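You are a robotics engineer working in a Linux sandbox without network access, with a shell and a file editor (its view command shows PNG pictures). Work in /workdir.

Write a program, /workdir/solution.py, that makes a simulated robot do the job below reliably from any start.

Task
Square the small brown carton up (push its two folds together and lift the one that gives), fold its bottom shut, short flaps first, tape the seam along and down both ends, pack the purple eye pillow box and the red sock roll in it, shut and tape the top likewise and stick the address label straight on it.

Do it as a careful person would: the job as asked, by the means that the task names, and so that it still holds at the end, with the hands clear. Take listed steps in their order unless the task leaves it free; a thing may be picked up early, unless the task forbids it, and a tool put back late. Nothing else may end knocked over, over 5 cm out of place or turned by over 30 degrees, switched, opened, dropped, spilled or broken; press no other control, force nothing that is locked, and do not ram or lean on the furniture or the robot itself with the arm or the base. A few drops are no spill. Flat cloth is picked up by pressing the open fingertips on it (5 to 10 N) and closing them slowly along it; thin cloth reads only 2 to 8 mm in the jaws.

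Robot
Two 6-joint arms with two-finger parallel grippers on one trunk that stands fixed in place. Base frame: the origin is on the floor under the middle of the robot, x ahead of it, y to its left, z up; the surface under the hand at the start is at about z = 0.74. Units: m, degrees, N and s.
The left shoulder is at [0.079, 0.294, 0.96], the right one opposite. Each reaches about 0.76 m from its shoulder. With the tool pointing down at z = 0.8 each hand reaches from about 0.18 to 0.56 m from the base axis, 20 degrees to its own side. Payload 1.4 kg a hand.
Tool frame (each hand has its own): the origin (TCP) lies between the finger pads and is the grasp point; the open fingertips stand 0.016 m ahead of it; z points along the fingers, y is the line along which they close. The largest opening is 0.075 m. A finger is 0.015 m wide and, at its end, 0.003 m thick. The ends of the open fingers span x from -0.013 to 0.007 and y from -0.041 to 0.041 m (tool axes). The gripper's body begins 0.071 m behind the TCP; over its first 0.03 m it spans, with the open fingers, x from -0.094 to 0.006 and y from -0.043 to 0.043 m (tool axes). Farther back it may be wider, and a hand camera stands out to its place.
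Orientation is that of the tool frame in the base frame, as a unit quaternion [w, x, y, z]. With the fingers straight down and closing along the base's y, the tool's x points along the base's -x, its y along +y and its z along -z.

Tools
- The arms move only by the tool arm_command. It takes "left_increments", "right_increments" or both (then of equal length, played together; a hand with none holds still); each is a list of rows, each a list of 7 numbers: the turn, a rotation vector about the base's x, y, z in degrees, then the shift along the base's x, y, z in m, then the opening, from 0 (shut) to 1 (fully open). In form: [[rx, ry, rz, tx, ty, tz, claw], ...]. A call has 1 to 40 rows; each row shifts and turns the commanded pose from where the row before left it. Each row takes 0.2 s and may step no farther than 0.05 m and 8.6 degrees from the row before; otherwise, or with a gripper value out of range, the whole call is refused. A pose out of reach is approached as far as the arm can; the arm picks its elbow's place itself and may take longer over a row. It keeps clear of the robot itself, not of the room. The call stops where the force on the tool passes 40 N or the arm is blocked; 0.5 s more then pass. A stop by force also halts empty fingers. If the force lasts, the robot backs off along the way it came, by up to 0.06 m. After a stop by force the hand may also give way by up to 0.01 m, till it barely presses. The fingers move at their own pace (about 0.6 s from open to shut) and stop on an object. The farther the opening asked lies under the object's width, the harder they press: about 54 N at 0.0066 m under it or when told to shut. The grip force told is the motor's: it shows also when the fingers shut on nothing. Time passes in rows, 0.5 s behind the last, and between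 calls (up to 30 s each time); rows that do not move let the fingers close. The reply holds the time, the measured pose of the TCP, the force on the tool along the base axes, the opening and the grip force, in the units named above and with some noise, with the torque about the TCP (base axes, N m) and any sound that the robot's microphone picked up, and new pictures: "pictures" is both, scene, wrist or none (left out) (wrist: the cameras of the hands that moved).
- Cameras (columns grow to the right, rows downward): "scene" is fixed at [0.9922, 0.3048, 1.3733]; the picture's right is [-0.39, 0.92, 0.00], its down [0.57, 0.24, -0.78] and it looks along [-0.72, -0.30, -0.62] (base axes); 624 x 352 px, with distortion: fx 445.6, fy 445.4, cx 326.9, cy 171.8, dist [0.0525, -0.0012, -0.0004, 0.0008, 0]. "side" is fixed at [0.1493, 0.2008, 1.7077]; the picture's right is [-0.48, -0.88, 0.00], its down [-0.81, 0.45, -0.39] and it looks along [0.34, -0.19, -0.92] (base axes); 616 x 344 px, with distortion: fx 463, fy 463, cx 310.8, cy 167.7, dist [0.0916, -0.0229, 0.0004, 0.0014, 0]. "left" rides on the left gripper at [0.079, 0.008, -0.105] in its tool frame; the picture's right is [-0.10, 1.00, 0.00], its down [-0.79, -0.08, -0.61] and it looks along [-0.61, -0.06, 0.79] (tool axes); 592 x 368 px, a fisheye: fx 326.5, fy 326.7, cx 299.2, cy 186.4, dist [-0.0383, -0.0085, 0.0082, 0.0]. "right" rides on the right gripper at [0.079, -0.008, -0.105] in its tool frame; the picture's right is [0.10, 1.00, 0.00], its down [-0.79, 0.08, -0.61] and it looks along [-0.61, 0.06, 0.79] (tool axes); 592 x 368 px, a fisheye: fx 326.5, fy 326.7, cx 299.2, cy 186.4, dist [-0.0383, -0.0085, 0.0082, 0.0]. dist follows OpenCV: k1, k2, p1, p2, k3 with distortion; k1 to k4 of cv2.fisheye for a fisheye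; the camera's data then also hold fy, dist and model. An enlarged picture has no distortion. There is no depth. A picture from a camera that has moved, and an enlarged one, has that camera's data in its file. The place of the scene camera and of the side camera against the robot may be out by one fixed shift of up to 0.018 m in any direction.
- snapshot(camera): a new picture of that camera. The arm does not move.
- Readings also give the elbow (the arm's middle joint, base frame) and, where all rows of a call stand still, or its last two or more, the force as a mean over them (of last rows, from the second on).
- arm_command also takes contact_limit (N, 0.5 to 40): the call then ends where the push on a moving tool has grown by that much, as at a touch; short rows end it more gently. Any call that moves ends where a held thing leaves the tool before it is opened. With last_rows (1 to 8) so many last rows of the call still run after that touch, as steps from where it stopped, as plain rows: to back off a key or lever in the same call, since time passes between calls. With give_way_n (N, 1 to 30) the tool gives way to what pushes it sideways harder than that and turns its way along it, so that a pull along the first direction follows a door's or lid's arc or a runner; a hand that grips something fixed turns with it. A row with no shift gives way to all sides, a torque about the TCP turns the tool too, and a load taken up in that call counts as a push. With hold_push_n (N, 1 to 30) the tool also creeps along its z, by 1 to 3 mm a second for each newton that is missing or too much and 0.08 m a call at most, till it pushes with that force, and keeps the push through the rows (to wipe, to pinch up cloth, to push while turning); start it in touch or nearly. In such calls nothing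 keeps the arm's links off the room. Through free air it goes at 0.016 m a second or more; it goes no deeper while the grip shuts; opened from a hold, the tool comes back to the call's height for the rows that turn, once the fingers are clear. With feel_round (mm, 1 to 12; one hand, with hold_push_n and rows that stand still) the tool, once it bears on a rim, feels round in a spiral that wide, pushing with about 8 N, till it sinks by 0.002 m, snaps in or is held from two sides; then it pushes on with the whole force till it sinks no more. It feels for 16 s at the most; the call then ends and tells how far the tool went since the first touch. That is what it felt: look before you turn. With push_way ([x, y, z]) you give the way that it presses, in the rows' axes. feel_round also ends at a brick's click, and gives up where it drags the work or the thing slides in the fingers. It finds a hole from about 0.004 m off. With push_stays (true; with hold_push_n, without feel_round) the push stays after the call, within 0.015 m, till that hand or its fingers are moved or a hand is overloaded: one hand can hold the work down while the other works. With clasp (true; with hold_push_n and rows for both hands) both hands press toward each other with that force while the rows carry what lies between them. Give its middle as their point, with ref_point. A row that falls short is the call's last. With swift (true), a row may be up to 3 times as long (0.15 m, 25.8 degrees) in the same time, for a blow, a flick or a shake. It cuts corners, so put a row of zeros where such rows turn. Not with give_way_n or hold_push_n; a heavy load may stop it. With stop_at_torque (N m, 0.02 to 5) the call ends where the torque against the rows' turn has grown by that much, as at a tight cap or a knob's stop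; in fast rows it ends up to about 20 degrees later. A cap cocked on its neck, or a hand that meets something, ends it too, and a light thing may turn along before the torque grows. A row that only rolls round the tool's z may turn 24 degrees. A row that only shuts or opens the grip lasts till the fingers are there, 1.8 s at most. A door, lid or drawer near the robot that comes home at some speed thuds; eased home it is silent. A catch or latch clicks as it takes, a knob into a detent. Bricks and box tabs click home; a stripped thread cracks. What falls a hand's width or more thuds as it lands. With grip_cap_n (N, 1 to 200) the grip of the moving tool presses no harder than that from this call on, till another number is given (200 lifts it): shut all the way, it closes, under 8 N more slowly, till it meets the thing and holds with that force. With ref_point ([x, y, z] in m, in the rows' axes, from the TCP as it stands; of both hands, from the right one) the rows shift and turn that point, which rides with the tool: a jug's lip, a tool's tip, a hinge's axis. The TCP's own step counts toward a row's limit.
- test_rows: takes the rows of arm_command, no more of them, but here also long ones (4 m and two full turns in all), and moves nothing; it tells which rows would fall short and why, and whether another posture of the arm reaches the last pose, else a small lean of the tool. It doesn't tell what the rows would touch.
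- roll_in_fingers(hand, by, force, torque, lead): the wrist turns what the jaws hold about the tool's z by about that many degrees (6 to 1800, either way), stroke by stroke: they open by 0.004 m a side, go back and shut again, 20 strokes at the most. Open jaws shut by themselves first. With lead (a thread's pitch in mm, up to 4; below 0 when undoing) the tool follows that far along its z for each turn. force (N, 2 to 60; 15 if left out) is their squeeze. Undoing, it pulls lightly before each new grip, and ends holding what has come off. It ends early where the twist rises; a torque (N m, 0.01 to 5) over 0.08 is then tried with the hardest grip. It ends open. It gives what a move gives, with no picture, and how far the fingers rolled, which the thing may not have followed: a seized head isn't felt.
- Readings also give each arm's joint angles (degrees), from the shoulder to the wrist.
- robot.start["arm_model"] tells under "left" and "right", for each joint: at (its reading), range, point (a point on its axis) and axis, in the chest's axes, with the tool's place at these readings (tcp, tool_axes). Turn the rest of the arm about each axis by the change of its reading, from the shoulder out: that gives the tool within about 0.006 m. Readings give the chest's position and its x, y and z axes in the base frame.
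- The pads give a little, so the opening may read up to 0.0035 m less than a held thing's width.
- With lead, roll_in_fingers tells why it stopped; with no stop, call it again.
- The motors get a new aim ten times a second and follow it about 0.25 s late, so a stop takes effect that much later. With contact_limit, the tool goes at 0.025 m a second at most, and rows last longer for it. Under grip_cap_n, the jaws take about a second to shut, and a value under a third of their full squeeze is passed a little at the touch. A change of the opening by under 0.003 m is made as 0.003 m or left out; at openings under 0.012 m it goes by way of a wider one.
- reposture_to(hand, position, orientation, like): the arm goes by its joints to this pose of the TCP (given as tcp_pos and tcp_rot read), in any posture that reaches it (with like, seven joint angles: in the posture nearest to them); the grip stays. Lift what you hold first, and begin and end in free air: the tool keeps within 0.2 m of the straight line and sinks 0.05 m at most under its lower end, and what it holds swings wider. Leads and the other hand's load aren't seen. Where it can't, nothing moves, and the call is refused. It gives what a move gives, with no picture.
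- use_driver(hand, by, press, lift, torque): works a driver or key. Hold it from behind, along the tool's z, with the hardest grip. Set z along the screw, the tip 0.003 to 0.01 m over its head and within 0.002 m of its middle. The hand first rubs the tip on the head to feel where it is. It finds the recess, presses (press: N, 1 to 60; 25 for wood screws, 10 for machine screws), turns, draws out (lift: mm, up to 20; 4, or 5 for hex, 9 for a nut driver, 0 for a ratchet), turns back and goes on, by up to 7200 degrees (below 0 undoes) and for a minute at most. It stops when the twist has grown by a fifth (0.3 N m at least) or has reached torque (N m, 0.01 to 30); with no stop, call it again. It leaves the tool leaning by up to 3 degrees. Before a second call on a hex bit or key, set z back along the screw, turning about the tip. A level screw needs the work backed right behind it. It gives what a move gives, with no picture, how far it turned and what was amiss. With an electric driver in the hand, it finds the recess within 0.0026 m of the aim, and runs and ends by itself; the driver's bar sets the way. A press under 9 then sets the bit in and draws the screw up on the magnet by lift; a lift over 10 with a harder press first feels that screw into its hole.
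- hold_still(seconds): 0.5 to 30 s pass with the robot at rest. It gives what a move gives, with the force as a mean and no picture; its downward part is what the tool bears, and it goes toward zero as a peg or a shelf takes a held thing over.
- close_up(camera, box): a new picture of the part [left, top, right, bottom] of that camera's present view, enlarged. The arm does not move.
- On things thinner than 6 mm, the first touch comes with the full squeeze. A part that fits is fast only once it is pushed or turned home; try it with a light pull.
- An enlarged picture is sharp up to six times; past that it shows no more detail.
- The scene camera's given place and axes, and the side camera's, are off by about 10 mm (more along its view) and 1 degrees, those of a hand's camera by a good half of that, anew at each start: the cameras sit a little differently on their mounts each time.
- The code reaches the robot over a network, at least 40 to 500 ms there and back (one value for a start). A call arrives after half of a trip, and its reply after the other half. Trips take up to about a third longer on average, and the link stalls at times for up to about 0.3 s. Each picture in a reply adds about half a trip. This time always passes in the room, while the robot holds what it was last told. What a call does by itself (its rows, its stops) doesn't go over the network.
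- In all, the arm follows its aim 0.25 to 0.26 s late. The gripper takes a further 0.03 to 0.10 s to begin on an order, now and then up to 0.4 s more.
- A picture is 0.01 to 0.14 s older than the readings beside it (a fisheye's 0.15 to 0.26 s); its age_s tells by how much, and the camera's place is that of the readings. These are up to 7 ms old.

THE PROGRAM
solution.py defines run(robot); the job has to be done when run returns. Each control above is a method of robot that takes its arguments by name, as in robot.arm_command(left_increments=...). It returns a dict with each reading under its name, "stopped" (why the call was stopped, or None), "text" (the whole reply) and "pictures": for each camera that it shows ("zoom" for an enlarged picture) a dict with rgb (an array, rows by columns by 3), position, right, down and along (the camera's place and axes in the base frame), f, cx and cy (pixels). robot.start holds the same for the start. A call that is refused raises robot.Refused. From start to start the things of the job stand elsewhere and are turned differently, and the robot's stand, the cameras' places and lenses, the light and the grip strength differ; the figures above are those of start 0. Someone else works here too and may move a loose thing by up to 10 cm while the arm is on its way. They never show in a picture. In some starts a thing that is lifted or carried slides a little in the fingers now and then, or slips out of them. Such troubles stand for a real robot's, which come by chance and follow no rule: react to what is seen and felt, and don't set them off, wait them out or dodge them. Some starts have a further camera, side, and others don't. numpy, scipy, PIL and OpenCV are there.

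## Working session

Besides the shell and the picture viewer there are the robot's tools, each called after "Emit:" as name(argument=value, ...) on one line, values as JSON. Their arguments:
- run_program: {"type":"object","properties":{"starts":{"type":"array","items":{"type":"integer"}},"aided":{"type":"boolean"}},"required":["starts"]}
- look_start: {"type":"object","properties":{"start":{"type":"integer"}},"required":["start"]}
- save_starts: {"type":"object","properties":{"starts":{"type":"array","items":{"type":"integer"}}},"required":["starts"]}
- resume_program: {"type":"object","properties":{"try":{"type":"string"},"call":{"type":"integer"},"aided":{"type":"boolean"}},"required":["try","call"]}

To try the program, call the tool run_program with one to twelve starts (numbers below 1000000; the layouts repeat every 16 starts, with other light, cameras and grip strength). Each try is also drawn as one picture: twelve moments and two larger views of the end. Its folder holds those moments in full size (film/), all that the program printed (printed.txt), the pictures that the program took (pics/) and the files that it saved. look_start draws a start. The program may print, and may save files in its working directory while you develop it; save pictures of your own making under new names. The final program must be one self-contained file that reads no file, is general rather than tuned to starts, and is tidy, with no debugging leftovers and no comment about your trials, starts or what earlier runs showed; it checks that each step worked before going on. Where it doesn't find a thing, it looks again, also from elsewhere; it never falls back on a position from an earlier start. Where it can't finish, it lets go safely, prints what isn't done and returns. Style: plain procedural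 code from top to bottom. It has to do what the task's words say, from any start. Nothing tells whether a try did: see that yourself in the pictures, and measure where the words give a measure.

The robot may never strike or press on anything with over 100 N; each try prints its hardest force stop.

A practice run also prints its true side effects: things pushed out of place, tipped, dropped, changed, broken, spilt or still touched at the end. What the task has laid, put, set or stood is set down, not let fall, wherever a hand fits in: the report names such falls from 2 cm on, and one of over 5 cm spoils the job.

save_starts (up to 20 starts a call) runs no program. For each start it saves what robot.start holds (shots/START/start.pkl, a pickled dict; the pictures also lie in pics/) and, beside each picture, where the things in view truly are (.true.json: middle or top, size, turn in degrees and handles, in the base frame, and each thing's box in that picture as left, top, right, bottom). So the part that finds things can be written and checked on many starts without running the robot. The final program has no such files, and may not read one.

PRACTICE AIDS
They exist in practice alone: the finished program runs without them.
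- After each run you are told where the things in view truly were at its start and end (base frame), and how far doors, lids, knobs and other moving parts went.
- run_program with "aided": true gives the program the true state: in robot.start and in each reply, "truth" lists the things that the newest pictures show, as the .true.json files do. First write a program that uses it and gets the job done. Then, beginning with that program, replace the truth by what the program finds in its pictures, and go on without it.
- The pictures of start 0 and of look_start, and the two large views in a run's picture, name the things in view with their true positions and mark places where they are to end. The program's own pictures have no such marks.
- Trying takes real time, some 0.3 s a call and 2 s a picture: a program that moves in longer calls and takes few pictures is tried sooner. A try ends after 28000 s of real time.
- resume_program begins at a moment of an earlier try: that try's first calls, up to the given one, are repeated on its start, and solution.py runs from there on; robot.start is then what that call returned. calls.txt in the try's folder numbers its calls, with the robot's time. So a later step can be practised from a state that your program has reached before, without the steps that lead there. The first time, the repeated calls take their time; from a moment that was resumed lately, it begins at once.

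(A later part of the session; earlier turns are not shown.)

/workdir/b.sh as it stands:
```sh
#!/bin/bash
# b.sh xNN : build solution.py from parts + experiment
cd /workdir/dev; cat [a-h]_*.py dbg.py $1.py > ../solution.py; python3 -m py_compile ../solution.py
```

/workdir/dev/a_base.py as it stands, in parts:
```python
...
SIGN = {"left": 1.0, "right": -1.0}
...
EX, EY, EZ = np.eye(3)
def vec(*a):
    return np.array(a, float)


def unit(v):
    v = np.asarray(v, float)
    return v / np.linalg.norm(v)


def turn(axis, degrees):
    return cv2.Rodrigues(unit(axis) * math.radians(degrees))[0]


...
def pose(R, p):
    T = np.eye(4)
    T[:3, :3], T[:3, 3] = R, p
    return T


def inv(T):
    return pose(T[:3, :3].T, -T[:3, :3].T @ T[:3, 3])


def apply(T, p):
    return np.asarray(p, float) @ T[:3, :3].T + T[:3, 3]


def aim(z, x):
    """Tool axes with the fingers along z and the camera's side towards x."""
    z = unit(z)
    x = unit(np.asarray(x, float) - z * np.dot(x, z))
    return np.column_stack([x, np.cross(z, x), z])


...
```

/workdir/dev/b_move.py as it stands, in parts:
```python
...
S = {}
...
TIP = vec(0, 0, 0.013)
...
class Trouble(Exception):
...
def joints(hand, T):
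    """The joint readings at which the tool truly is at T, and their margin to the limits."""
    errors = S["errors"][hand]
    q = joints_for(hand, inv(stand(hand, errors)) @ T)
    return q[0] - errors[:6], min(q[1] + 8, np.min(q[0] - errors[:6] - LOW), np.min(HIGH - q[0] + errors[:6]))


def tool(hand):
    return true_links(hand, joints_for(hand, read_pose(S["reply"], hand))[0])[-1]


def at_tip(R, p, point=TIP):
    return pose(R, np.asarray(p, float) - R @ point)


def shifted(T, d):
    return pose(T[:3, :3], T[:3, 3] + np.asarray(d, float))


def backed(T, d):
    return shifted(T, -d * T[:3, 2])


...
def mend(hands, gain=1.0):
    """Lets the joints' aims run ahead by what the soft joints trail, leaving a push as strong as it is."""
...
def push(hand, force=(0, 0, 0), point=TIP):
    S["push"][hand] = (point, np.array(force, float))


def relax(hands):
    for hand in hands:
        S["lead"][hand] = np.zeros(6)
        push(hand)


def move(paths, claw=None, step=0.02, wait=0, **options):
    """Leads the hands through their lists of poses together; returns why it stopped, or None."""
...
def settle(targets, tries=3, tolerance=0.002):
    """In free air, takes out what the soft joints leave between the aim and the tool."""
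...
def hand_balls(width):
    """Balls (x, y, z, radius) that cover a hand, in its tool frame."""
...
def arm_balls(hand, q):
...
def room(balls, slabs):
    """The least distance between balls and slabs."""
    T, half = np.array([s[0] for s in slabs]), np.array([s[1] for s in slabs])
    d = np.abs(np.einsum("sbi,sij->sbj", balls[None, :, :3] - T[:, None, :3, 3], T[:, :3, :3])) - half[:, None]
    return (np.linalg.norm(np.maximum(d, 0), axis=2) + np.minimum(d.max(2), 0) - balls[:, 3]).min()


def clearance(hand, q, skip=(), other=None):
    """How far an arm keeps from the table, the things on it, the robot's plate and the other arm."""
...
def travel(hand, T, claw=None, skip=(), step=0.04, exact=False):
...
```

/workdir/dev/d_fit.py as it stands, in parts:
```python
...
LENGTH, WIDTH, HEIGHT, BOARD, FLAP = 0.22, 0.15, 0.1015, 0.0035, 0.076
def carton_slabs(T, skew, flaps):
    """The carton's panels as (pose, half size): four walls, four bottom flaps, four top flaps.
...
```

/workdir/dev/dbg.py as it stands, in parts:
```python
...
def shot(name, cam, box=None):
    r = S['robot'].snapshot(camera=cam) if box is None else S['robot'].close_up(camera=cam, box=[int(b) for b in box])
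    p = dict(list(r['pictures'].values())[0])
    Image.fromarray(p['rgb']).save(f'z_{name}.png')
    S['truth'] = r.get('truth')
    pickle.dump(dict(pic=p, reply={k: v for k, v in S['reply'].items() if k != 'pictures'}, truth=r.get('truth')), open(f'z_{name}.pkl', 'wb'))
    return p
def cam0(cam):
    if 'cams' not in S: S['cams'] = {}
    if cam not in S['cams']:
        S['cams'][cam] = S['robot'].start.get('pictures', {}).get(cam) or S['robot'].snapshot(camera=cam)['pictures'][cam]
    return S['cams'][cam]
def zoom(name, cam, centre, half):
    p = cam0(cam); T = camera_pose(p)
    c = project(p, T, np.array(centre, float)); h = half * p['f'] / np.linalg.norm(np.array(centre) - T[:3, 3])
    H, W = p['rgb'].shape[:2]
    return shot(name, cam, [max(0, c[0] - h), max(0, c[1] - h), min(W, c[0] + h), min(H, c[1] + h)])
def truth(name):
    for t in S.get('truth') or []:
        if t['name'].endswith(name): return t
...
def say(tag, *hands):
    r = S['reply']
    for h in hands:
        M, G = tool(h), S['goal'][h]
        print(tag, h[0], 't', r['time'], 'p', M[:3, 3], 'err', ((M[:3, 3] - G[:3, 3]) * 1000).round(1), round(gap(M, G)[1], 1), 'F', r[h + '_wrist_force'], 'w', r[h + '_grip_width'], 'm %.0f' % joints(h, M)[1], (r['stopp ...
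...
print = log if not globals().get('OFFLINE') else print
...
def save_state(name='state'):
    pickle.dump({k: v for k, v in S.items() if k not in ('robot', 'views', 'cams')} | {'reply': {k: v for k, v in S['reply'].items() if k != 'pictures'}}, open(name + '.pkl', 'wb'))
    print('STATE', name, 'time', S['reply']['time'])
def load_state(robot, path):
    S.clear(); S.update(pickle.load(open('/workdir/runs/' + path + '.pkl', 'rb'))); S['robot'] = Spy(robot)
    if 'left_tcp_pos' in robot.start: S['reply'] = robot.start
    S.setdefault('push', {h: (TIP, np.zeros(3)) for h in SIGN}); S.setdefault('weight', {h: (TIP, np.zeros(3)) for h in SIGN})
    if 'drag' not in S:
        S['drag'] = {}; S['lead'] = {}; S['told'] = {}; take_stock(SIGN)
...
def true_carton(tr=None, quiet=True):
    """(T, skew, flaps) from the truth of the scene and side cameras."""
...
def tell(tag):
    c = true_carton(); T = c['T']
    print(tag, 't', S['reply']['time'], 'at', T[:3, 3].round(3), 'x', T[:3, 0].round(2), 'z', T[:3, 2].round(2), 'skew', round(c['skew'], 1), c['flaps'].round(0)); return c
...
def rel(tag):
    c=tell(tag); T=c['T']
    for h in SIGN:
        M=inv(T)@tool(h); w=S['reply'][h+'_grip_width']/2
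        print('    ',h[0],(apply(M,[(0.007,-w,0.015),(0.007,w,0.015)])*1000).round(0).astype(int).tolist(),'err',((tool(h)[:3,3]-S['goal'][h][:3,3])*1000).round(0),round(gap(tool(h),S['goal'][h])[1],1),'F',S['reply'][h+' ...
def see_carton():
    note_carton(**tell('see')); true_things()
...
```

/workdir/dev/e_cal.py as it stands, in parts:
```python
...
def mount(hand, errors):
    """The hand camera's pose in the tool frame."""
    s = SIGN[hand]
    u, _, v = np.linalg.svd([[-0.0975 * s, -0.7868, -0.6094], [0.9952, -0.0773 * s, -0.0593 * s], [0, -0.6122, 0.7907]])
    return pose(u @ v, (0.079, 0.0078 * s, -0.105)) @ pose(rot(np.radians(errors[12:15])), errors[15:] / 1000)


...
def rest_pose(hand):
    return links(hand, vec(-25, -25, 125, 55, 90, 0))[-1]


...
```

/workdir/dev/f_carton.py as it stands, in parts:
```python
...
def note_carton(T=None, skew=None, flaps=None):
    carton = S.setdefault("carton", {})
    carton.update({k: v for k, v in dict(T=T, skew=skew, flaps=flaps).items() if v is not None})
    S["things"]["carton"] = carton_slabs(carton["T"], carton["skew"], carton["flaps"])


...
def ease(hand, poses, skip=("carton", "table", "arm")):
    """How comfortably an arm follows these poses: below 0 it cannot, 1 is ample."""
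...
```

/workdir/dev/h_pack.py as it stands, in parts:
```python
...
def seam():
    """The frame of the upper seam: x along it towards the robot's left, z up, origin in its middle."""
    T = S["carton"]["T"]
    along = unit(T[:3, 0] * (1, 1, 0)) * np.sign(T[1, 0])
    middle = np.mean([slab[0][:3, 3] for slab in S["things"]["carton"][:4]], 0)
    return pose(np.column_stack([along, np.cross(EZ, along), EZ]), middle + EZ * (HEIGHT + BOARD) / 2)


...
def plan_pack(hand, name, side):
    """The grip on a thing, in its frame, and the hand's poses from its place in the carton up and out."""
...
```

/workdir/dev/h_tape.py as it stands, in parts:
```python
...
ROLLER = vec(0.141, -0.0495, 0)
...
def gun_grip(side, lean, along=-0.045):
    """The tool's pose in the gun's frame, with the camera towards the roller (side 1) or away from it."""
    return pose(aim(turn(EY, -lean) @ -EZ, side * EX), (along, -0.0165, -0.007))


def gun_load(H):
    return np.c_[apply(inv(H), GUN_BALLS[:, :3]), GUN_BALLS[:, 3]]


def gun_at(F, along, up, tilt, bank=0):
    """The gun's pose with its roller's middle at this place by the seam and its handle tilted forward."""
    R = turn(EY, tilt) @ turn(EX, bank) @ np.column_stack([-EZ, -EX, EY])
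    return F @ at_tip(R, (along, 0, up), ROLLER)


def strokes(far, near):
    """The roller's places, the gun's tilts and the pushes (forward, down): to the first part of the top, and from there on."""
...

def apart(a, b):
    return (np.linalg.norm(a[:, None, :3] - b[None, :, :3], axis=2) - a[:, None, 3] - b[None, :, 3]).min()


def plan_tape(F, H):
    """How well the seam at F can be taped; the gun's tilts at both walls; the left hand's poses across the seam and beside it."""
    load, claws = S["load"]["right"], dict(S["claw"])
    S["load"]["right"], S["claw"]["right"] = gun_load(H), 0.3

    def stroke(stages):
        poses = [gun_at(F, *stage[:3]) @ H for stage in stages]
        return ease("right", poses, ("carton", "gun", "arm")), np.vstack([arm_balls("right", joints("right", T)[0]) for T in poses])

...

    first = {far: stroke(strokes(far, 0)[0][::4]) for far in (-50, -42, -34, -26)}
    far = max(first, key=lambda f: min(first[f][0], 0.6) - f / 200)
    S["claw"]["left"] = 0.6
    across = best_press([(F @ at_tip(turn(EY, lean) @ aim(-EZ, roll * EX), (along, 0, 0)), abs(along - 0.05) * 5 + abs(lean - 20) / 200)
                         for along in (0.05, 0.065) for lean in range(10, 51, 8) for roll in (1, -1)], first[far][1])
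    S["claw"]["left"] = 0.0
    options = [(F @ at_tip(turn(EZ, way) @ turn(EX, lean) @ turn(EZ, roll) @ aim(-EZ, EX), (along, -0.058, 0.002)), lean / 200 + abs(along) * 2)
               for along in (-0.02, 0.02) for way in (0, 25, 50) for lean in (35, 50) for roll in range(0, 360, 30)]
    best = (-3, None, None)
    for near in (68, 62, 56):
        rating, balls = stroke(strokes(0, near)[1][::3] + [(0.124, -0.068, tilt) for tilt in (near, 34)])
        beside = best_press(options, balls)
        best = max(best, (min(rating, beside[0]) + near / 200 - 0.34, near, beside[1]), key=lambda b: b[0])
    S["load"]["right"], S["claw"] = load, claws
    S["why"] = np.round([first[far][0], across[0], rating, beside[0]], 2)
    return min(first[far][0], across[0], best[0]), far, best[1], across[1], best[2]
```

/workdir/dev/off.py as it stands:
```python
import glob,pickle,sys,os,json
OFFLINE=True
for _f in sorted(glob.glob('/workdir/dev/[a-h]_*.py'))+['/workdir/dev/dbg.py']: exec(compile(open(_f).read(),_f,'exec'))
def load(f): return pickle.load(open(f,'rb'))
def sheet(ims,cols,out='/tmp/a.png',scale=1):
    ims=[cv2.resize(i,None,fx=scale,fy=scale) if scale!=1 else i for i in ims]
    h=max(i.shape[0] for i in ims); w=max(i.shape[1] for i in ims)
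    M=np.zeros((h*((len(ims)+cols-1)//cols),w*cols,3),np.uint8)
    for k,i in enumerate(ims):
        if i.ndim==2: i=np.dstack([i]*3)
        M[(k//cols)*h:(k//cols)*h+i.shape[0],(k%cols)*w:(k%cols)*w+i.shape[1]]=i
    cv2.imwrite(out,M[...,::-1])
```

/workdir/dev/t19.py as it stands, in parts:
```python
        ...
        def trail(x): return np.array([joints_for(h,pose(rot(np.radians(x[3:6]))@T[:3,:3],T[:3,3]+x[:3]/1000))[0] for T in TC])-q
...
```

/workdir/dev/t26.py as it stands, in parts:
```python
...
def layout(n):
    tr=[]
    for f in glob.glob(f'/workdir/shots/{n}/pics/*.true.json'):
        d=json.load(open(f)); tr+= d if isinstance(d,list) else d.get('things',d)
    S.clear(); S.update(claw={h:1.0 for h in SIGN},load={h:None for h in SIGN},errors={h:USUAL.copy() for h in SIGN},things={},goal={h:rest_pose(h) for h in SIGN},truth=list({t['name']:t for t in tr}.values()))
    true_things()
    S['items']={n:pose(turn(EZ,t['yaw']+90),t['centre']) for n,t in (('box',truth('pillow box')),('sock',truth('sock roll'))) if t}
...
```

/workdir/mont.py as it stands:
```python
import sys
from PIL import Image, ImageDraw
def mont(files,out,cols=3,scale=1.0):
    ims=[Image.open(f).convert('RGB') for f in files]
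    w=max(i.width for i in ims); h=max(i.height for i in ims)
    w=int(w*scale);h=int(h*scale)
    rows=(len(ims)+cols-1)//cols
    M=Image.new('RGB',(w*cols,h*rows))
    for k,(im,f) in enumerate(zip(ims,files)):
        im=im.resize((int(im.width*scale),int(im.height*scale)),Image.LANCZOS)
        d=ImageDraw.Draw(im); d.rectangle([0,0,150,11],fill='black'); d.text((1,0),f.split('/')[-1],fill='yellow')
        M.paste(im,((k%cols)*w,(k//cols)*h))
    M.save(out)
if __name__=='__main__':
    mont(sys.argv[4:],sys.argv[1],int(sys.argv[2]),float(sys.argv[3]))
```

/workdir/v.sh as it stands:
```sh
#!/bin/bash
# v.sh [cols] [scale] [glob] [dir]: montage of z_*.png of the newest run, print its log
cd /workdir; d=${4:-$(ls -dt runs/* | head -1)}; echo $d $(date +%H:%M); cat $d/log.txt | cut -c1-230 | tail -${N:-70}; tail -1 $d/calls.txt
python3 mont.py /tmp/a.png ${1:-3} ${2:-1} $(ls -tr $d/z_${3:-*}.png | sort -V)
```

```bash
cd /workdir; cat > dev/g_flaps.py <<'E'


# ---------------------------------------------------------------- folding flaps

def upper_end():
    return int(S["carton"]["T"][2, 2] > 0)


def crease(k):
    """The frame of an upper flap's crease: x along it, y into the carton, z up."""
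    F = carton_slabs(S["carton"]["T"], S["carton"]["skew"], np.zeros(8))[4 + k][0]
    inward = F[:3, 1] * np.sign((S["carton"]["T"][:3, 3] - F[:3, 3]) @ F[:3, 1])
    return pose(np.column_stack([np.cross(inward, F[:3, 2]), inward, F[:3, 2]]), apply(F, (0, 0, -FLAP / 2)))


def on_flap(angle, out, along, over):
    """A point over a flap's outer face, in its crease's frame."""
    return turn(EX, -angle) @ vec(along, -BOARD / 2 - over, out)


def flap_pair(short):
    """The upper short or long flaps, by the hand that each is nearer to."""
    pair = sorted((4 * upper_end() + int(short) + n for n in (0, 2)), key=lambda k: crease(k)[1, 3])
    return dict(right=pair[0], left=pair[1])


def scene_with(ks, angle):
    flaps = np.array(S["carton"]["flaps"], float)
    flaps[list(ks)] = angle
    return carton_slabs(S["carton"]["T"], S["carton"]["skew"], flaps)


def shell_room(T, claw, slabs):
    """How far the hand, but for its fingers' ends, keeps from the slabs."""
    shell = hand_balls(0.075 * claw)
    shell = shell[shell[:, 2] < -0.015]
    return room(np.c_[apply(T, shell[:, :3]), shell[:, 3]], slabs)


def apart(a, b):
    return (np.linalg.norm(a[:, None, :3] - b[None, :, :3], axis=2) - a[:, None, 3] - b[None, :, 3]).min()


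def best_pair(options, stages):
    """Of each hand's (rating, way), the two ways that are best together and keep the arms apart at these stages."""
    found = {hand: sorted(o, key=lambda f: -f[0])[:40] for hand, o in options.items()}
    balls = {hand: [[arm_balls(hand, joints(hand, way(s)[0])[0]) for s in stages] for _, way in found[hand]] for hand in SIGN}
    best = (-0.3, None)
    for (i, (a, left)), (j, (b, right)) in itertools.product(enumerate(found["left"]), enumerate(found["right"])):
        if min(a, b) + 0.1 * (a + b) > best[0]:
            between_arms = min(apart(p, q) for p, q in zip(balls["left"][i], balls["right"][j]))
            best = max(best, (min(a, b, between_arms / 0.025) + 0.1 * (a + b), dict(left=left, right=right)), key=lambda o: o[0])
    S["rated"] = best[0]
    if best[1] is None:
        raise Trouble("the hands cannot reach the flaps")
    return best[1]


def short_ways(hand, k, last):
    """Ways for the open hand to fold a short flap with one finger and then squeeze it towards its wall."""
    C, ways, angles = crease(k), [], (0, 45, 90, max(last, 120))
    others = [slab for n, slab in enumerate(S["things"]["carton"]) if n in (0, 2) or n >= 4 and n % 2 == 0]
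    for roll, along, lean, first, final in itertools.product((1, -1), np.arange(-0.045, 0.046, 0.015), range(-30, 31, 10), (-15, 0, 20, 40), (0, 12)):
        def way(angle, over=0.0, how=(roll, along, lean, first, final)):
            roll, along, lean, first, final = how
            p = on_flap(angle, 0.05, along, over + 0.002)
            R = turn(EX, np.interp(angle, (0, 110), (first, final))) @ turn(EY, lean) @ aim(-EZ, roll * EX)
            width = min(0.075, p[1] + 0.003 + over + max(0, 130 - angle) * 0.0008)
            return C @ at_tip(R, p, (0, -roll * (width / 2 + 0.0015), 0.014)), width / 0.075
        if min(joints(hand, way(a)[0])[1] for a in angles[::3]) > 5:
            free = min(shell_room(*way(a), others) for a in angles[2:])
            if free > -0.004:
                rating = min(ease(hand, [way(a)[0] for a in angles], ("carton", "arm")), (free + 0.005) / 0.01)
                ways.append((rating - abs(first) / 300 - abs(lean) / 300 - final / 60, way))
    return ways


def long_ways(hand, k, pair):
    """Ways for the shut fingers to fold a long flap."""
    C, ways, angles = crease(k), [], (0, 30, 60, 90)
    scenes = [scene_with(pair.values(), a) for a in angles]
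    for roll, lean, first in itertools.product(range(0, 360, 30), range(-45, 46, 15), (10, 25, 40, 55)):
        def way(angle, over=0.0, how=(roll, lean, first)):
            roll, lean, first = how
            R = turn(EX, first - angle / 90 * np.clip(first - 20, 0, 20)) @ turn(EY, lean) @ turn(EZ, roll) @ aim(-EZ, EX)
            return C @ at_tip(R, on_flap(angle, 0.048, 0, over + 0.004)), 0.0
        if min(joints(hand, way(a)[0])[1] for a in angles[::3]) > 8:
            free = min(shell_room(*way(a), scene) for a, scene in zip(angles, scenes))
            if free > 0.001:
                ways.append((min(ease(hand, [way(a)[0] for a in angles], ("carton", "arm")), free / 0.012) - abs(lean) / 200, way))
    return ways


def hold_way(k, long, folding):
    """A way for the right fingers to hold the short flap k down while the left hand, on its way, folds a long flap over it."""
    C, best = crease(k), (-0.3, None)
    side = -np.sign(C[:3, 0] @ (crease(long)[:3, 3] - C[:3, 3]))
    scenes = [[slab for n, slab in enumerate(scene_with([long], a)) if n != 4 + k] for a in (0, 45, 90)]
    left = np.vstack([arm_balls("left", joints("left", folding(a)[0])[0]) for a in (0, 45, 90)])
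    for roll, along, lean, back in itertools.product(range(0, 360, 30), (0.022, 0.034), (-15, 0, 15), (0, 15, 30, 45)):
        def way(angle, over=0.0, how=(roll, along, lean, back)):
            roll, along, lean, back = how
            R = turn(EX, back) @ turn(EY, lean) @ turn(EZ, roll) @ aim(-EZ, EX)
            return C @ at_tip(R, on_flap(angle, 0.048, side * along, over + 0.003)), 0.0
        T = way(92)[0]
        rating = min(ease("right", [T, shifted(T, 0.04 * EZ)], ("carton", "arm")), min(shell_room(T, 0, s) for s in scenes) / 0.012)
        if rating > best[0]:
            best = max(best, (min(rating, apart(left, arm_balls("right", joints("right", T)[0])) / 0.025), way), key=lambda b: b[0])
    S["rated"] = best[0]
    if best[1] is None:
        raise Trouble("the right hand cannot reach the short flap")
    return best[1]


def follow(ways, stages, gain=0.9, **options):
    """Leads the hands through stages of their ways, with the aims running ahead by what the soft joints trail."""
    for stage in stages:
        aims = {h: way(*np.atleast_1d(stage)) for h, way in ways.items()}
        mend(ways, gain)
        move({h: a[0] for h, a in aims.items()}, {h: a[1] for h, a in aims.items()}, step=0.008, **options)
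        trace(stage, aims)


def come_to(ways, *stage):
    for hand, way in ways.items():
        travel(hand, *way(*stage))
    settle({hand: way(*stage)[0] for hand, way in ways.items()})


def fold_short(last):
    """Folds the short flaps, each as far as last tells for its hand."""
    pair = flap_pair(True)
    S["claw"].update(left=1.0, right=1.0)
    ways = best_pair({h: short_ways(h, k, last[h]) for h, k in pair.items()}, (45, 90, 120))
    ways = {h: lambda angle, over=0.0, way=way, h=h: way(min(angle, last[h]), over) for h, way in ways.items()}
    come_to(ways, 0, 0.022)
    most = max(last.values())
    follow(ways, np.linspace(0, most, round(most / 9)))
    follow(ways, [most], wait=15)
    relax(ways)
    for angle in (130, 105, 80):
        move({h: way(angle, 0.004)[0] for h, way in ways.items()}, {h: way(angle, 0.004)[1] for h, way in ways.items()})
    move({h: way(60, 0.02)[0] for h, way in ways.items()})


def fold_long(hold):
    """Folds the long flaps; with hold, the first while the right hand holds its short flap down."""
    pair, stages = flap_pair(False), list(range(0, 91, 9)) + [90]
    S["claw"].update(left=0.0, right=0.0)
    ways = best_pair({h: long_ways(h, k, pair) for h, k in pair.items()}, (45, 90))
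    if hold:
        k = flap_pair(True)["right"]
        holding, angle = {"right": hold_way(k, pair["left"], ways["left"])}, S["carton"]["flaps"][k]
        come_to(holding, angle, 0.025)
        follow(holding, list(np.arange(angle, 95, 7)) + [95, 95])
        come_to({"left": ways["left"]}, 0, 0.02)
        follow({"left": ways["left"]}, stages)
        S["carton"]["flaps"][[k, pair["left"]]] = 90
        note_carton()
        relax(holding)
        move({"right": holding["right"](90, 0.03)[0]})
        come_to({"right": ways["right"]}, 0, 0.02)
        follow({"right": ways["right"]}, stages)
    else:
        come_to(ways, 0, 0.02)
        follow(ways, stages)
    relax(ways)
    move({h: way(70, 0.005)[0] for h, way in ways.items()})
    move({h: way(40, 0.02)[0] for h, way in ways.items()})
E
python3 - <<'E'
p='/workdir/dev/h_tape.py'; s=open(p).read()
a=s.index('def apart'); b=s.index('def plan_tape'); s=s[:a]+s[b:]
s=s.replace("for along in (-0.02, 0.02) for way in (0, 25, 50) for lean in (35, 50)","for along in (-0.04, 0, 0.04) for way in (0, 25, 50) for lean in (35, 50)").replace("(68, 62, 56)","(64, 58, 52)").replace("- 0.34","- 0.32")
open(p,'w').write(s)
E
cat >> dev/dbg.py <<'E'
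def trace(stage, aims):
    if S.get('quiet'): return
    c_=true_carton(); print(np.round(stage,3),c_['T'][:3,3].round(3),round(c_['skew']),c_['flaps'].round(0),[(S['lead'][h].round(0).astype(int).tolist(),((tool(h)[:3,3]-aims[h][0][:3,3])*1000).round(0).astype(int).tolist()) for h in aims])
    if S.get('film'): zoom(S['film'],'scene',c_['T'][:3,3]+(0,0,0.08),0.14); S['film']+=1
E
cat > dev/t32.py <<'E'
from t26 import *
import sys
layout(0); S['things']={}
H=gun_grip(1,15)
def attempt(f):
    try: return f()
    except Trouble: S['rated']=-1
for x in map(float,sys.argv[1:]):
    for y in (-0.12,-0.08,-0.04,0):
        out=[]
        for yaw in (35,42,49,56):
            note_carton(pose(turn(EZ,90+yaw),(x,y,0.792)),90,[90.]*8); r=[plan_tape(seam(),H)[0]]
            if r[0]<-0.2: out.append('%-36s'%round(r[0],1)); continue
            note_carton(flaps=[90.]*4+[0]*4); S['claw'].update(left=1.0,right=1.0)
            pair=flap_pair(True); attempt(lambda:best_pair({h: short_ways(h, k, 154) for h, k in pair.items()}, (45, 90, 120))); r.append(S['rated'])
            r+= [plan_pack('left','box',1)[0],plan_pack('right','sock',-1)[0]]
            note_carton(flaps=[90.]*4+[0,90,0,90]); S['claw'].update(left=0.0,right=0.0)
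            pl=flap_pair(False); w=attempt(lambda:best_pair({h: long_ways(h, k, pl) for h, k in pl.items()}, (45, 90))); r.append(S['rated'])
            if w: attempt(lambda:hold_way(pair['right'],pl['left'],w['left'])); r.append(S['rated'])
            out.append('%-36s'%' '.join('%5.2f'%v for v in r))
        print(x,'%5.2f'%y,'|'.join(out),flush=True)
E
cd dev; (python3 t32.py 0.42 0.44 > /tmp/o1 &  python3 t32.py 0.46 0.48 0.5 > /tmp/o2; wait); echo "tape short packL packR long hold"; cat /tmp/o1 /tmp/o2
```

```text
tape short packL packR long hold
0.42 -0.12  0.53  1.16  0.00  0.00  1.01  1.03 | 0.06  1.16  0.00  0.00  1.07  1.01 |-0.2                                |-0.4                                
0.42 -0.08  0.50  1.01  0.15  0.25  1.05  1.03 | 0.06  1.00  0.15  0.25  1.08  1.01 |-0.2                                |-0.4                                
0.42 -0.04  0.02  0.97  0.24  0.25  1.02  1.03 | 0.06  0.95  0.25  0.25  1.08  1.03 |-0.2                                |-0.3                                
0.42  0.00 -0.3                                |-0.14  0.95  0.25  0.25  1.08  1.03 |-0.2                                |-0.3                                
0.44 -0.12  0.68  1.01  0.00  0.21  0.99  1.01 | 0.66  0.98  0.00  0.25  1.07  1.03 | 0.61  0.94  0.00  0.25  1.08  0.78 | 0.44  0.90  0.00  0.25  1.10  0.48 
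0.44 -0.08  0.45  0.95  0.05  0.25  1.02  1.03 | 0.65  0.94  0.05  0.25  1.08  1.03 | 0.62  0.93  0.05  0.25  1.09  0.80 | 0.45  0.91  0.15  0.25  1.15  0.59 
0.44 -0.04  0.04  0.95  0.24  0.25  1.02  1.03 | 0.65  0.94  0.24  0.25  1.08  1.03 | 0.62  0.94  0.24  0.25  1.08  0.76 | 0.45  0.91  0.24  0.25  1.15  0.59 
0.44  0.00 -0.4                                | 0.01  0.94  0.25  0.25  1.07  1.03 | 0.45  0.93  0.25  0.25  1.08  0.71 | 0.46  0.91  0.25  0.25  1.15  0.59 
0.46 -0.12  0.49  0.94  0.00  0.25  0.87  1.01 | 0.69  0.93  0.00  0.25  1.02  1.03 | 0.74  0.91  0.00  0.25  1.07  0.71 | 0.39  0.90  0.00  0.25  1.09  0.71 
0.46 -0.08  0.27  0.94  0.00  0.25  0.99  1.01 | 0.68  0.93  0.00  0.25  1.02  1.03 | 0.73  0.91  0.00  0.25  1.08  0.71 | 0.73  0.90  0.05  0.25  1.09  0.59 
0.46 -0.04  0.06  0.94  0.15  0.25  0.99  1.01 | 0.64  0.94  0.15  0.25  1.07  1.03 | 0.74  0.91  0.15  0.25  1.08  0.71 | 0.73  0.88  0.15  0.25  1.15  0.59 
0.46  0.00 -0.4                                | 0.04  0.94  0.24  0.25  1.02  1.03 | 0.60  0.91  0.24  0.25  1.08  1.02 | 0.73  0.86  0.25  0.25  1.13  0.59 
0.48 -0.12  0.26  0.92  0.00  0.25  0.74  1.03 | 0.68  0.90  0.00  0.25  0.99  0.98 | 0.73  0.89  0.00  0.25  1.07  1.03 |-2.1                                
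0.48 -0.08  0.09  0.94  0.00  0.25  0.80  1.03 | 0.68  0.91  0.00  0.25  1.00  0.98 | 0.77  0.90  0.00  0.25  1.07  1.03 |-1.6                                
0.48 -0.04  0.07  0.93  0.00  0.25  0.86  1.03 | 0.63  0.91  0.05  0.25  1.02  1.03 | 0.69  0.89  0.05  0.25  1.08  0.98 | 0.29  0.85  0.05  0.25  1.09  0.71 
0.48  0.00 -0.4                                | 0.07  0.91  0.15  0.25  1.02  0.90 | 0.65  0.86  0.15  0.25  1.08  0.67 | 0.49  0.81  0.24  0.25  1.09  0.59 
0.5 -0.12  0.03  0.91  0.00  0.25  0.51  1.03 | 0.67  0.88  0.00  0.25  0.86  1.03 | 0.34  0.83  0.00  0.25  1.00  0.98 |-3.1                                
0.5 -0.08  0.00  0.93  0.00  0.25  0.56  1.03 | 0.67  0.90  0.00  0.25  0.99  0.98 | 0.75  0.85  0.00  0.25  1.02  0.87 |-2.6                                
0.5 -0.04 -0.3                                | 0.37  0.90  0.00  0.25  0.99  0.86 | 0.69  0.85  0.00  0.25  1.07  0.59 |-2.3                                
0.5  0.00 -0.6                                | 0.10  0.85  0.05  0.25  0.99  0.59 | 0.68  0.84  0.05  0.25  1.07  0.25 |-2.1                                
```

```bash
cd /workdir
cat >> dev/h_tape.py <<'E'


def note_gun(G):
    S["items"]["gun"] = G
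    S["things"]["gun"] = [(G @ pose(np.eye(3), c), vec(*half)) for c, half in (
        ((0.0355, 0.009, 0), (0.05, 0.05, 0.029)), ((-0.09, -0.0165, 0), (0.063, 0.014, 0.016)), ((0.12, -0.04, 0), (0.033, 0.022, 0.027)))]


def take_gun(H):
    """Picks the gun up with this grip; returns how it then lies in the hand."""
    G = S["items"]["gun"]
    travel("right", backed(G @ H, 0.07), 0.8, exact=True)
    move({"right": G @ H}, step=0.012)
    settle({"right": G @ H})
    move({}, {"right": 0.0}, wait=4)
    say("gun", "right")
    S["things"].pop("gun")
    S["load"]["right"], S["weight"]["right"] = gun_load(H), (apply(inv(H), (0.025, 0, -0.005)), 4.5 * EZ)
    move({"right": shifted(G @ H, 0.06 * EZ)}, step=0.012)
    return H


def put_gun(G, H):
    travel("right", shifted(G @ H, 0.05 * EZ), exact=True)
    move({"right": shifted(G @ H, 0.003 * EZ)}, step=0.01)
    S["load"]["right"], S["weight"]["right"] = None, (TIP, np.zeros(3))
    move({"right": G @ H}, wait=1)
    move({}, {"right": 0.8}, wait=3)
    move({"right": backed(G @ H, 0.08)})
    note_gun(G)


def hold_flaps(T):
    """Catches both long flaps with the left hand's open fingers and presses them shut."""
    def way(rise, claw):
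        return shifted(T, rise * EZ), claw
    travel("left", *way(0.075, 1.0), exact=True)
    follow({"left": way}, ((0.04, 1.0), (0.03, 0.9), (0.02, 0.8), (0.01, 0.7), (0.005, 0.65), (0, 0.6), (-0.003, 0.6), (-0.003, 0.6)))
    S["carton"]["flaps"][4 * upper_end():][:4] = 90
    note_carton()


def tape_seam():
    H, F = gun_grip(1, 15), seam()
    rating, far, near, across, beside = plan_tape(F, H)
    print("tape", rating, far, near, S["why"])
    travel("right", rest_pose("right"))
    hold_flaps(across)
    H = take_gun(H)

    def roll(along, up, tilt, forward=0, down=0):
        mend(["right"], 0.8)
        push("right", F[:3, :3] @ (forward, 0, -down), apply(inv(H), ROLLER))
        move({"right": gun_at(F, along, up, tilt) @ H}, step=0.006)
        trace_gun(F, H, (along, up, tilt))

    first, rest = strokes(far, near)
    travel("right", gun_at(F, -0.16, -0.02, far) @ H, exact=True)
    push("left", -8 * EZ)
    move({"left": S["goal"]["left"]})
    for stage in first:
        roll(*stage)
    push("left")
    move({"left": S["goal"]["left"]})
    relax(["left"])
    move({"left": shifted(S["goal"]["left"], 0.04 * EZ - 0.02 * F[:3, 1])})
    travel("left", shifted(beside, 0.025 * EZ), 0.0, exact=True)
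    move({"left": beside}, step=0.008)
    for force in (6, 12):
        mend(["left"], 0.8)
        push("left", -force * EZ)
        move({"left": beside})
    for stage in rest:
        if stage[2] == 45:
            push("left", -15 * EZ + 2 * F[:3, 0])
            move({"left": beside})
        roll(*stage)
    for tilt in range(near - 6, 27, -6):
        roll(0.124, -0.068, tilt, -4)
        if "snap" in S["reply"]["text"]:
            break
    roll(0.142, -0.068, tilt)
    relax(["right"])
    move({"right": gun_at(F, 0.16, 0.03, 30) @ H}, step=0.015)
    push("left")
    move({"left": beside})
    relax(["left"])
    move({"left": shifted(beside, 0.04 * EZ - 0.02 * F[:3, 1])})
    put_gun(S["park"], H)
E
cat >> dev/dbg.py <<'E'
def trace_gun(F,H,st):
    if S.get('quiet'): return
    G=inv(F)@tool('right')@inv(H); r=apply(G,ROLLER); T=S['carton']['T']; c=true_carton(); t=truth('tape gun'); A=F[:3,:3]
    print(np.round(st,3),'roller',(r*1000).round(0),'g',round(math.degrees(math.atan2(-G[0,0],-G[2,0]))),'F',(np.array(S['reply']['right_wrist_force'])@A).round(0),'C',((c['T'][:3,3]-T[:3,3])@A*1000).round(0),c['flaps'][4*upper_end():][:4].round(0),'slip',t and ((apply(inv(F),t['centre'])-G[:3,3])*1000).round(0))
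def true_gun():
    true_carton(); t=truth('tape gun'); note_gun(pose(turn(EZ,t['yaw']),t['centre']))
def peek(h,target,eye,name=None):
    best=[]
    for roll in range(0,360,20):
        z=unit(target-eye); C=pose(turn(z,roll)@aim(z,EZ+0.01*EX)@turn(EX,-14),eye); T=C@inv(mount(h,S['errors'][h])); q,m=joints(h,T)
        if m>5: best.append((min(m/20,clearance(h,q)/0.03),roll,T))
    b=max(best); travel(h,b[2],1.0); shot(name or h,h)
E
cat > dev/x36.py <<'E'
def run(robot):
    load_state(robot,'061_start0/state'); cam0('scene'); cam0('side'); see_carton(); S['things'].pop('box',None); S['things'].pop('sock',None); c=seam()[:3,3]
    S['quiet']=1
    fold_short(dict(left=154,right=128)); note_carton(**tell('short')); zoom(0,'scene',c,0.16); S['quiet']=0
    fold_long(True); note_carton(**tell('long')); zoom(1,'scene',c,0.16)
    true_gun(); S['park']=S['items']['gun']; save_state('half')
    tape_seam(); tell('taped'); save_state()
    F=seam(); travel('right',rest_pose('right'))
    peek('left',apply(F,(0.113,0,-0.03)),apply(F,(0.26,-0.05,0.09)))
    travel('left',rest_pose('left')); zoom(2,'scene',c,0.16); zoom(3,'side',c,0.16)
E
./b.sh x36
```

```text
(no output)
```

Emit:
resume_program(try="061_start0", call=602, aided=true)

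```text
start 0: the program crashed; ended at 770 s after 140 calls; force stops 0; side effects: none; picture: runs/063_start0/film.png
truly, at the start (base frame, m): small brown carton middle [0.44, 0.015, 0.742], turned -90.0 degrees; purple eye pillow box middle [0.338, 0.28, 0.758], turned -84.0 degrees; small brown carton inside top [0.395, 0.015, 0.818], turned -90.0 degrees; red sock roll middle [0.37, -0.32, 0.76], turned -86.0 degrees; address label middle [0.52, 0.305, 0.815], turned -90.0 degrees; small brown carton back bottom flap middle [0.351, -0.135, 0.751], turned to 0.0 degrees (shut 90.0, open 0.0); small brown carton back wall middle [0.44, -0.135, 0.751], turned to 178.0 degrees (shut 90.0, open 0.0); small brown carton front bottom flap middle [0.351, 0.015, 0.742], turned to 0.0 degrees (shut 90.0, open 0.0); small brown carton left bottom flap middle [0.355, 0.05, 0.748], turned to 0.0 degrees (shut 90.0, open 0.0); small brown carton left wall middle [0.44, 0.05, 0.748], turned to 2.0 degrees (shut 90.0, open 0.0); label feeder middle [0.546, 0.305, 0.777], turned -90.0 degrees; small brown carton back top flap middle [0.529, -0.135, 0.751], turned to 0.0 degrees (shut 90.0, open 0.0); small brown carton right top flap middle [0.525, -0.17, 0.744], turned to -0.0 degrees (shut 90.0, open 0.0); small brown carton left top flap middle [0.525, 0.05, 0.748], turned to 0.0 degrees (shut 90.0, open 0.0); small brown carton front top flap middle [0.529, 0.015, 0.742], turned to 0.0 degrees (shut 90.0, open 0.0); red tape gun middle [0.459, -0.448, 0.769], turned 5.0 degrees
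truly, at the end (base frame, m): small brown carton middle [0.425, -0.025, 0.793], turned -17.0 degrees; purple eye pillow box middle [0.423, -0.137, 0.765], turned -104.0 degrees; small brown carton inside top [0.403, -0.099, 0.748], turned -17.0 degrees; red sock roll middle [0.446, -0.074, 0.767], turned -104.0 degrees; address label middle [0.52, 0.305, 0.815], turned -90.0 degrees; small brown carton back top flap middle [0.385, -0.173, 0.881], turned to 1.4 degrees (shut 90.0, open 0.0); small brown carton front top flap middle [0.424, -0.026, 0.881], turned to 1.4 degrees (shut 90.0, open 0.0); small brown carton right top flap middle [0.476, -0.122, 0.849], turned to 75.6 degrees (shut 90.0, open 0.0); small brown carton left top flap middle [0.334, -0.077, 0.841], turned to 88.0 degrees (shut 90.0, open 0.0); small brown carton back wall middle [0.385, -0.174, 0.792], turned to 91.7 degrees (shut 90.0, open 0.0); small brown carton right wall middle [0.512, -0.131, 0.792], turned to 88.3 degrees (shut 90.0, open 0.0); small brown carton left wall middle [0.298, -0.067, 0.792], turned to 88.3 degrees (shut 90.0, open 0.0); small brown carton back bottom flap middle [0.396, -0.137, 0.742], turned to 90.0 degrees (shut 90.0, open 0.0); small brown carton front bottom flap middle [0.414, -0.062, 0.742], turned to 90.0 degrees (shut 90.0, open 0.0); small brown carton right bottom flap middle [0.475, -0.121, 0.745], turned to 89.7 degrees (shut 90.0, open 0.0); small brown carton left bottom flap middle [0.335, -0.077, 0.745], turned to 89.7 degrees (shut 90.0, open 0.0)
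truly, parts that move: small brown carton back bottom flap turns from 90 (shut) to 0 (open) degrees: 0 at the start, 0 to 90.2 on the way, 90 at the end; small brown carton back wall turns from 90 (shut) to 0 (open) degrees: 178 at the start, 91.7 to 178 on the way, 91.7 at the end; small brown carton front bottom flap turns from 90 (shut) to 0 (open) degrees: 0 at the start, 0 to 90.1 on the way, 90 at the end; small brown carton left bottom flap turns from 90 (shut) to 0 (open) degrees: 0 at the start, 0 to 89.9 on the way, 89.7 at the end; small brown carton left wall turns from 90 (shut) to 0 (open) degrees: 2 at the start, 2 to 88.3 on the way, 88.3 at the end; small brown carton back top flap turns from 90 (shut) to 0 (open) degrees: 0 at the start, -2.6 to 4.1 on the way, 1.4 at the end; small brown carton right top flap turns from 90 (shut) to 0 (open) degrees: -0 at the start, -0.6 to 127.4 on the way, 75.6 at the end; small brown carton left top flap turns from 90 (shut) to 0 (open) degrees: 0 at the start, 0 to 150.5 on the way, 88 at the end
Traceback (most recent call last):
  File "solution.py", line 1682, in run
    true_gun(); S['park']=S['items']['gun']; save_state('half')
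    ~~~~~~~~^^
  File "solution.py", line 1670, in true_gun
    true_carton(); t=truth('tape gun'); note_gun(pose(turn(EZ,t['yaw']),t['centre']))
                                                              ~^^^^^^^
TypeError: 'NoneType' object is not subscriptable
```

```bash
cd /workdir; N=120 ./v.sh 3 0.8 | cut -c1-170
```

```text
runs/063_start0 00:51
see t 648.5 at [ 0.436 -0.05   0.792] x [-0.79  0.61 -0.  ] z [-0.  0.  1.] skew 87.7 [90. 90. 90. 90.  2.  1.  1. -0.]
short t 691.9 at [ 0.437 -0.051  0.792] x [-0.79  0.61  0.  ] z [ 0. -0.  1.] skew 87.7 [90. 90. 90. 90.  1. 88.  1. 76.]
75.8 [ 0.437 -0.051  0.792] 88 [90. 90. 90. 90.  1. 88.  1. 78.] [([1, -1, 5, -4, 1, -1], [-3, -1, -1])]
82.8 [ 0.437 -0.051  0.792] 88 [90. 90. 90. 90.  1. 88.  1. 84.] [([1, 0, 3, -3, 0, -2], [-2, -2, -2])]
89.8 [ 0.437 -0.051  0.792] 88 [90. 90. 90. 90.  1. 88.  1. 86.] [([1, 0, 3, -3, 0, -2], [-1, 0, 3])]
95 [ 0.437 -0.051  0.792] 88 [90. 90. 90. 90.  1. 88.  1. 88.] [([1, 1, 3, -3, 0, -2], [-1, 0, 5])]
95 [ 0.437 -0.051  0.792] 88 [90. 90. 90. 90.  1. 88.  1. 96.] [([1, 1, 3, -4, 0, -2], [-1, 0, -2])]
0 [ 0.437 -0.051  0.792] 88 [90. 90. 90. 90.  1. 88.  1. 97.] [([0, 2, 0, 0, -1, 0], [0, 1, -9])]
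9 [ 0.437 -0.051  0.792] 88 [90. 90. 90. 90.  1. 88.  1. 97.] [([0, 1, 1, -1, -1, 0], [4, 3, 0])]
18 [ 0.433 -0.053  0.792] 88 [90. 90. 90. 90.  3. 88.  1. 97.] [([1, 0, 1, -2, -1, 0], [5, 5, 0])]
27 [ 0.42  -0.064  0.792] 88 [90. 90. 90. 90.  3. 88.  1. 98.] [([1, 1, 1, -1, -2, 0], [-2, 0, -1])]
36 [ 0.42  -0.064  0.792] 88 [90. 90. 90. 90.  3. 88.  1. 98.] [([1, 1, 1, -1, -2, 0], [2, 4, 1])]
45 [ 0.41  -0.077  0.792] 88 [90. 90. 90. 90.  4. 88.  1. 98.] [([1, 1, 1, -1, -2, 0], [-3, -2, 0])]
54 [ 0.41  -0.077  0.792] 88 [90. 90. 90. 90.  4. 88.  1. 98.] [([1, 1, 0, -1, -2, 0], [1, 2, 0])]
63 [ 0.405 -0.087  0.792] 88 [90. 90. 90. 90.  3. 88.  1. 98.] [([1, 1, 0, -1, -2, 0], [-1, -1, 1])]
72 [ 0.405 -0.087  0.792] 88 [90. 90. 90. 90.  3. 88.  1. 98.] [([1, 1, 0, -1, -2, 0], [1, 1, 1])]
81 [ 0.404 -0.094  0.792] 88 [90. 90. 90. 90.  2. 88.  1. 98.] [([1, 1, 0, -1, -2, 0], [0, -1, 3])]
90 [ 0.403 -0.095  0.792] 88 [90. 90. 90. 90.  2. 88.  1. 98.] [([1, 2, 1, -1, -2, 0], [0, -1, 3])]
90 [ 0.403 -0.095  0.792] 88 [90. 90. 90. 90.  2. 88.  1. 98.] [([1, 2, 0, -1, -2, 0], [-2, 0, -1])]
0 [ 0.403 -0.097  0.792] 88 [90. 90. 90. 90.  2. 88.  3. 76.] [([2, 6, 4, 2, 4, -2], [0, -3, 6])]
9 [ 0.404 -0.096  0.792] 88 [90. 90. 90. 90.  2. 88.  4. 76.] [([3, 6, 4, 1, 4, -2], [-1, 6, -1])]
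18 [ 0.404 -0.096  0.792] 88 [90. 90. 90. 90.  2. 88.  4. 76.] [([2, 6, 4, 2, 4, -2], [-4, 2, -4])]
27 [ 0.404 -0.097  0.793] 88 [90. 90. 90. 90.  2. 88. -2. 76.] [([1, 6, 4, 2, 4, -3], [-9, -5, -14])]
36 [ 0.403 -0.098  0.793] 88 [90. 90. 90. 90.  1. 88. -3. 76.] [([1, 5, 3, 0, 3, -3], [-12, -9, -21])]
45 [ 0.403 -0.098  0.792] 88 [90. 90. 90. 90.  1. 88.  2. 76.] [([1, 4, 2, -1, 2, -3], [-12, -7, -17])]
54 [ 0.403 -0.099  0.792] 88 [90. 90. 90. 90.  1. 88.  1. 76.] [([1, 3, 1, -3, 1, -2], [1, -1, -2])]
63 [ 0.403 -0.099  0.792] 88 [90. 90. 90. 90.  1. 88.  1. 76.] [([1, 2, 1, -3, 1, -2], [0, 0, 1])]
72 [ 0.403 -0.099  0.792] 88 [90. 90. 90. 90.  1. 88.  1. 76.] [([1, 2, 1, -3, 1, -2], [0, -1, -1])]
81 [ 0.403 -0.099  0.792] 88 [90. 90. 90. 90.  1. 88.  1. 76.] [([1, 2, 1, -2, 1, -2], [0, -1, -1])]
90 [ 0.403 -0.099  0.792] 88 [90. 90. 90. 90.  1. 88.  1. 76.] [([2, 3, 0, -2, 1, -2], [-1, 0, 0])]
90 [ 0.403 -0.099  0.792] 88 [90. 90. 90. 90.  1. 88.  1. 76.] [([1, 3, 0, -2, 1, -2], [0, 1, 0])]
long t 768.8 at [ 0.403 -0.099  0.792] x [-0.96  0.29 -0.  ] z [-0. -0.  1.] skew 88.3 [90. 90. 90. 90.  1. 88.  1. 76.]
742 770.2 s snapshot
```

View /tmp/a.png

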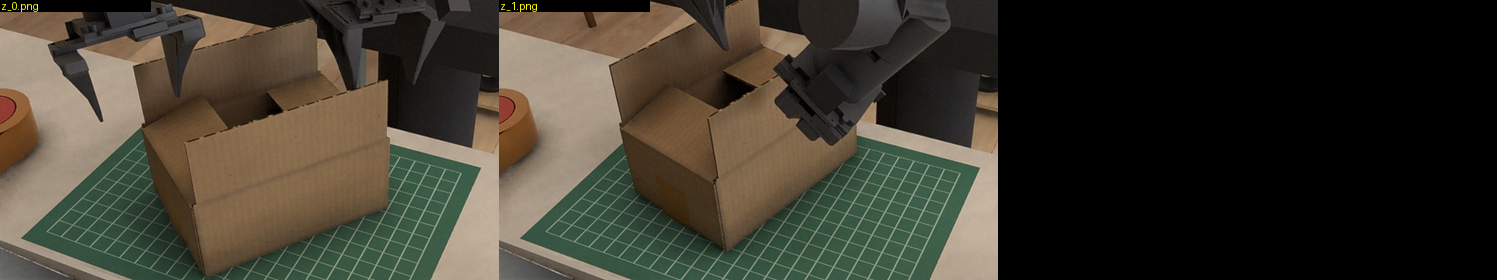

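```bash
cd /workdir
python3 - <<'E'
p='/workdir/dev/g_flaps.py'; s=open(p).read()
a=s.index('def hold_way'); b=s.index('def follow')
s=s[:a]+'''def hold_way(folding):
    """A way for the right hand to come down astride its long flap, one finger on the short flap and one behind the wall."""
    F, best = seam(), (-0.3, None)
    left = np.vstack([arm_balls("left", joints("left", folding(a)[0])[0]) for a in (0, 45, 90)])
    for roll, lean in itertools.product((1, -1), (6, 10, 14)):
        def way(rise, slack=0.0, how=(roll, lean)):
            R = turn(EX, -how[1]) @ aim(-EZ, how[0] * EX) @ turn(EY, 4)
            inner = vec(-0.055, WIDTH / 2 + BOARD - 0.044 - slack, rise - 0.005)
            return F @ at_tip(R, inner, vec(0, how[0] * (0.0225 + slack), 0.016)), (0.045 + 2 * slack) / 0.075
        rating = min(ease("right", [way(rise)[0] for rise in (0, 0.095)], ("carton", "arm")),
                     apart(left, arm_balls("right", joints("right", way(0)[0])[0])) / 0.025)
        best = max(best, (rating - lean / 100, way), key=lambda b: b[0])
    S["rated"] = best[0]
    return best


'''+s[b:]
s=s.replace('''def long_ways(hand, k, pair):
    """Ways for the shut fingers to fold a long flap."""
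    C, ways, angles = crease(k), [], (0, 30, 60, 90)''','''def long_ways(hand, k, pair, along):
    """Ways for the shut fingers to fold a long flap, touching it at this place along the seam."""
    C, ways, angles = crease(k), [], (0, 30, 60, 90)
    along *= C[:3, 0] @ seam()[:3, 0]''').replace("on_flap(angle, 0.048, 0, over + 0.004)","on_flap(angle, 0.048, along, over + 0.004)")
a=s.index('    ways = best_pair({h: long_ways'); b=s.index('        come_to({"left": ways["left"]}')
s=s[:a]+'''    ways = best_pair({h: long_ways(h, k, pair, -0.045 * hold) for h, k in pair.items()}, (45, 90))
    if hold:
        holding = {"right": hold_way(ways["left"])[1]}
        come_to(holding, 0.098, 0.008)
        follow(holding, [(rise, 0.008) for rise in (0.07, 0.045, 0.025, 0.012, 0.005)] + [(0, 0.004), (0, 0)])
'''+s[b:]
s=s.replace('''        S["carton"]["flaps"][[k, pair["left"]]] = 90
        note_carton()
        relax(holding)
        move({"right": holding["right"](90, 0.03)[0]})
''','''        S["carton"]["flaps"][[flap_pair(True)["right"], pair["left"]]] = 90
        note_carton()
        relax(holding)
        follow(holding, [(0.005, 0.008), (0.05, 0.008), (0.098, 0.008)], 0)
''')
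open(p,'w').write(s)
p='/workdir/dev/t32.py'; s=open(p).read()
s=s.replace("long_ways(h, k, pl)","long_ways(h, k, pl,-0.045)").replace("hold_way(pair['right'],pl['left'],w['left'])","hold_way(w['left'])").replace("(-0.12,-0.08,-0.04,0)","(-0.04,0)").replace("(35,42,49,56)","(44,49,54)")
open(p,'w').write(s)
p='/workdir/dev/dbg.py'; s=open(p).read()
s=s.replace("true_carton(); t=truth('tape gun'); note_gun(pose(turn(EZ,t['yaw']),t['centre']))","true_carton(); t=truth('tape gun') or dict(yaw=60,centre=(0.479,-0.463,0.769)); note_gun(pose(turn(EZ,t['yaw']),t['centre']))")
open(p,'w').write(s)
E
cd dev; python3 t32.py 0.44 0.48; grep -n "snapshot" ../runs/063_start0/calls.txt | awk '$2>690 && $2<694' | head
```

```text
0.44 -0.04  0.65  0.94  0.24  0.25  1.02  0.89 | 0.62  0.94  0.24  0.25  1.07  0.88 | 0.47  0.91  0.24  0.25  1.08  0.76 
0.44  0.00  0.20  0.94  0.25  0.25  1.07  0.89 | 0.45  0.93  0.25  0.25  1.08  0.88 | 0.47  0.91  0.25  0.25  1.09  0.73 
0.48 -0.04  0.68  0.90  0.05  0.25  0.99  0.77 | 0.69  0.89  0.05  0.25  1.00  0.59 | 0.74  0.85  0.05  0.25  1.07  0.37 
0.48  0.00  0.23  0.90  0.15  0.25  0.99  0.72 | 0.65  0.86  0.15  0.25  1.02  0.53 | 0.67  0.85  0.24  0.25  1.07  0.28 
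633:633 692.1 s snapshot
634:634 692.4 s snapshot
```

```bash
cd /workdir; sed -i "s/zoom(0,'scene',c,0.16); S\['quiet'\]=0/zoom(0,'scene',c,0.16); S['quiet']=0; save_state('short')/" dev/x36.py; ./b.sh x36
```

```text
(no output)
```

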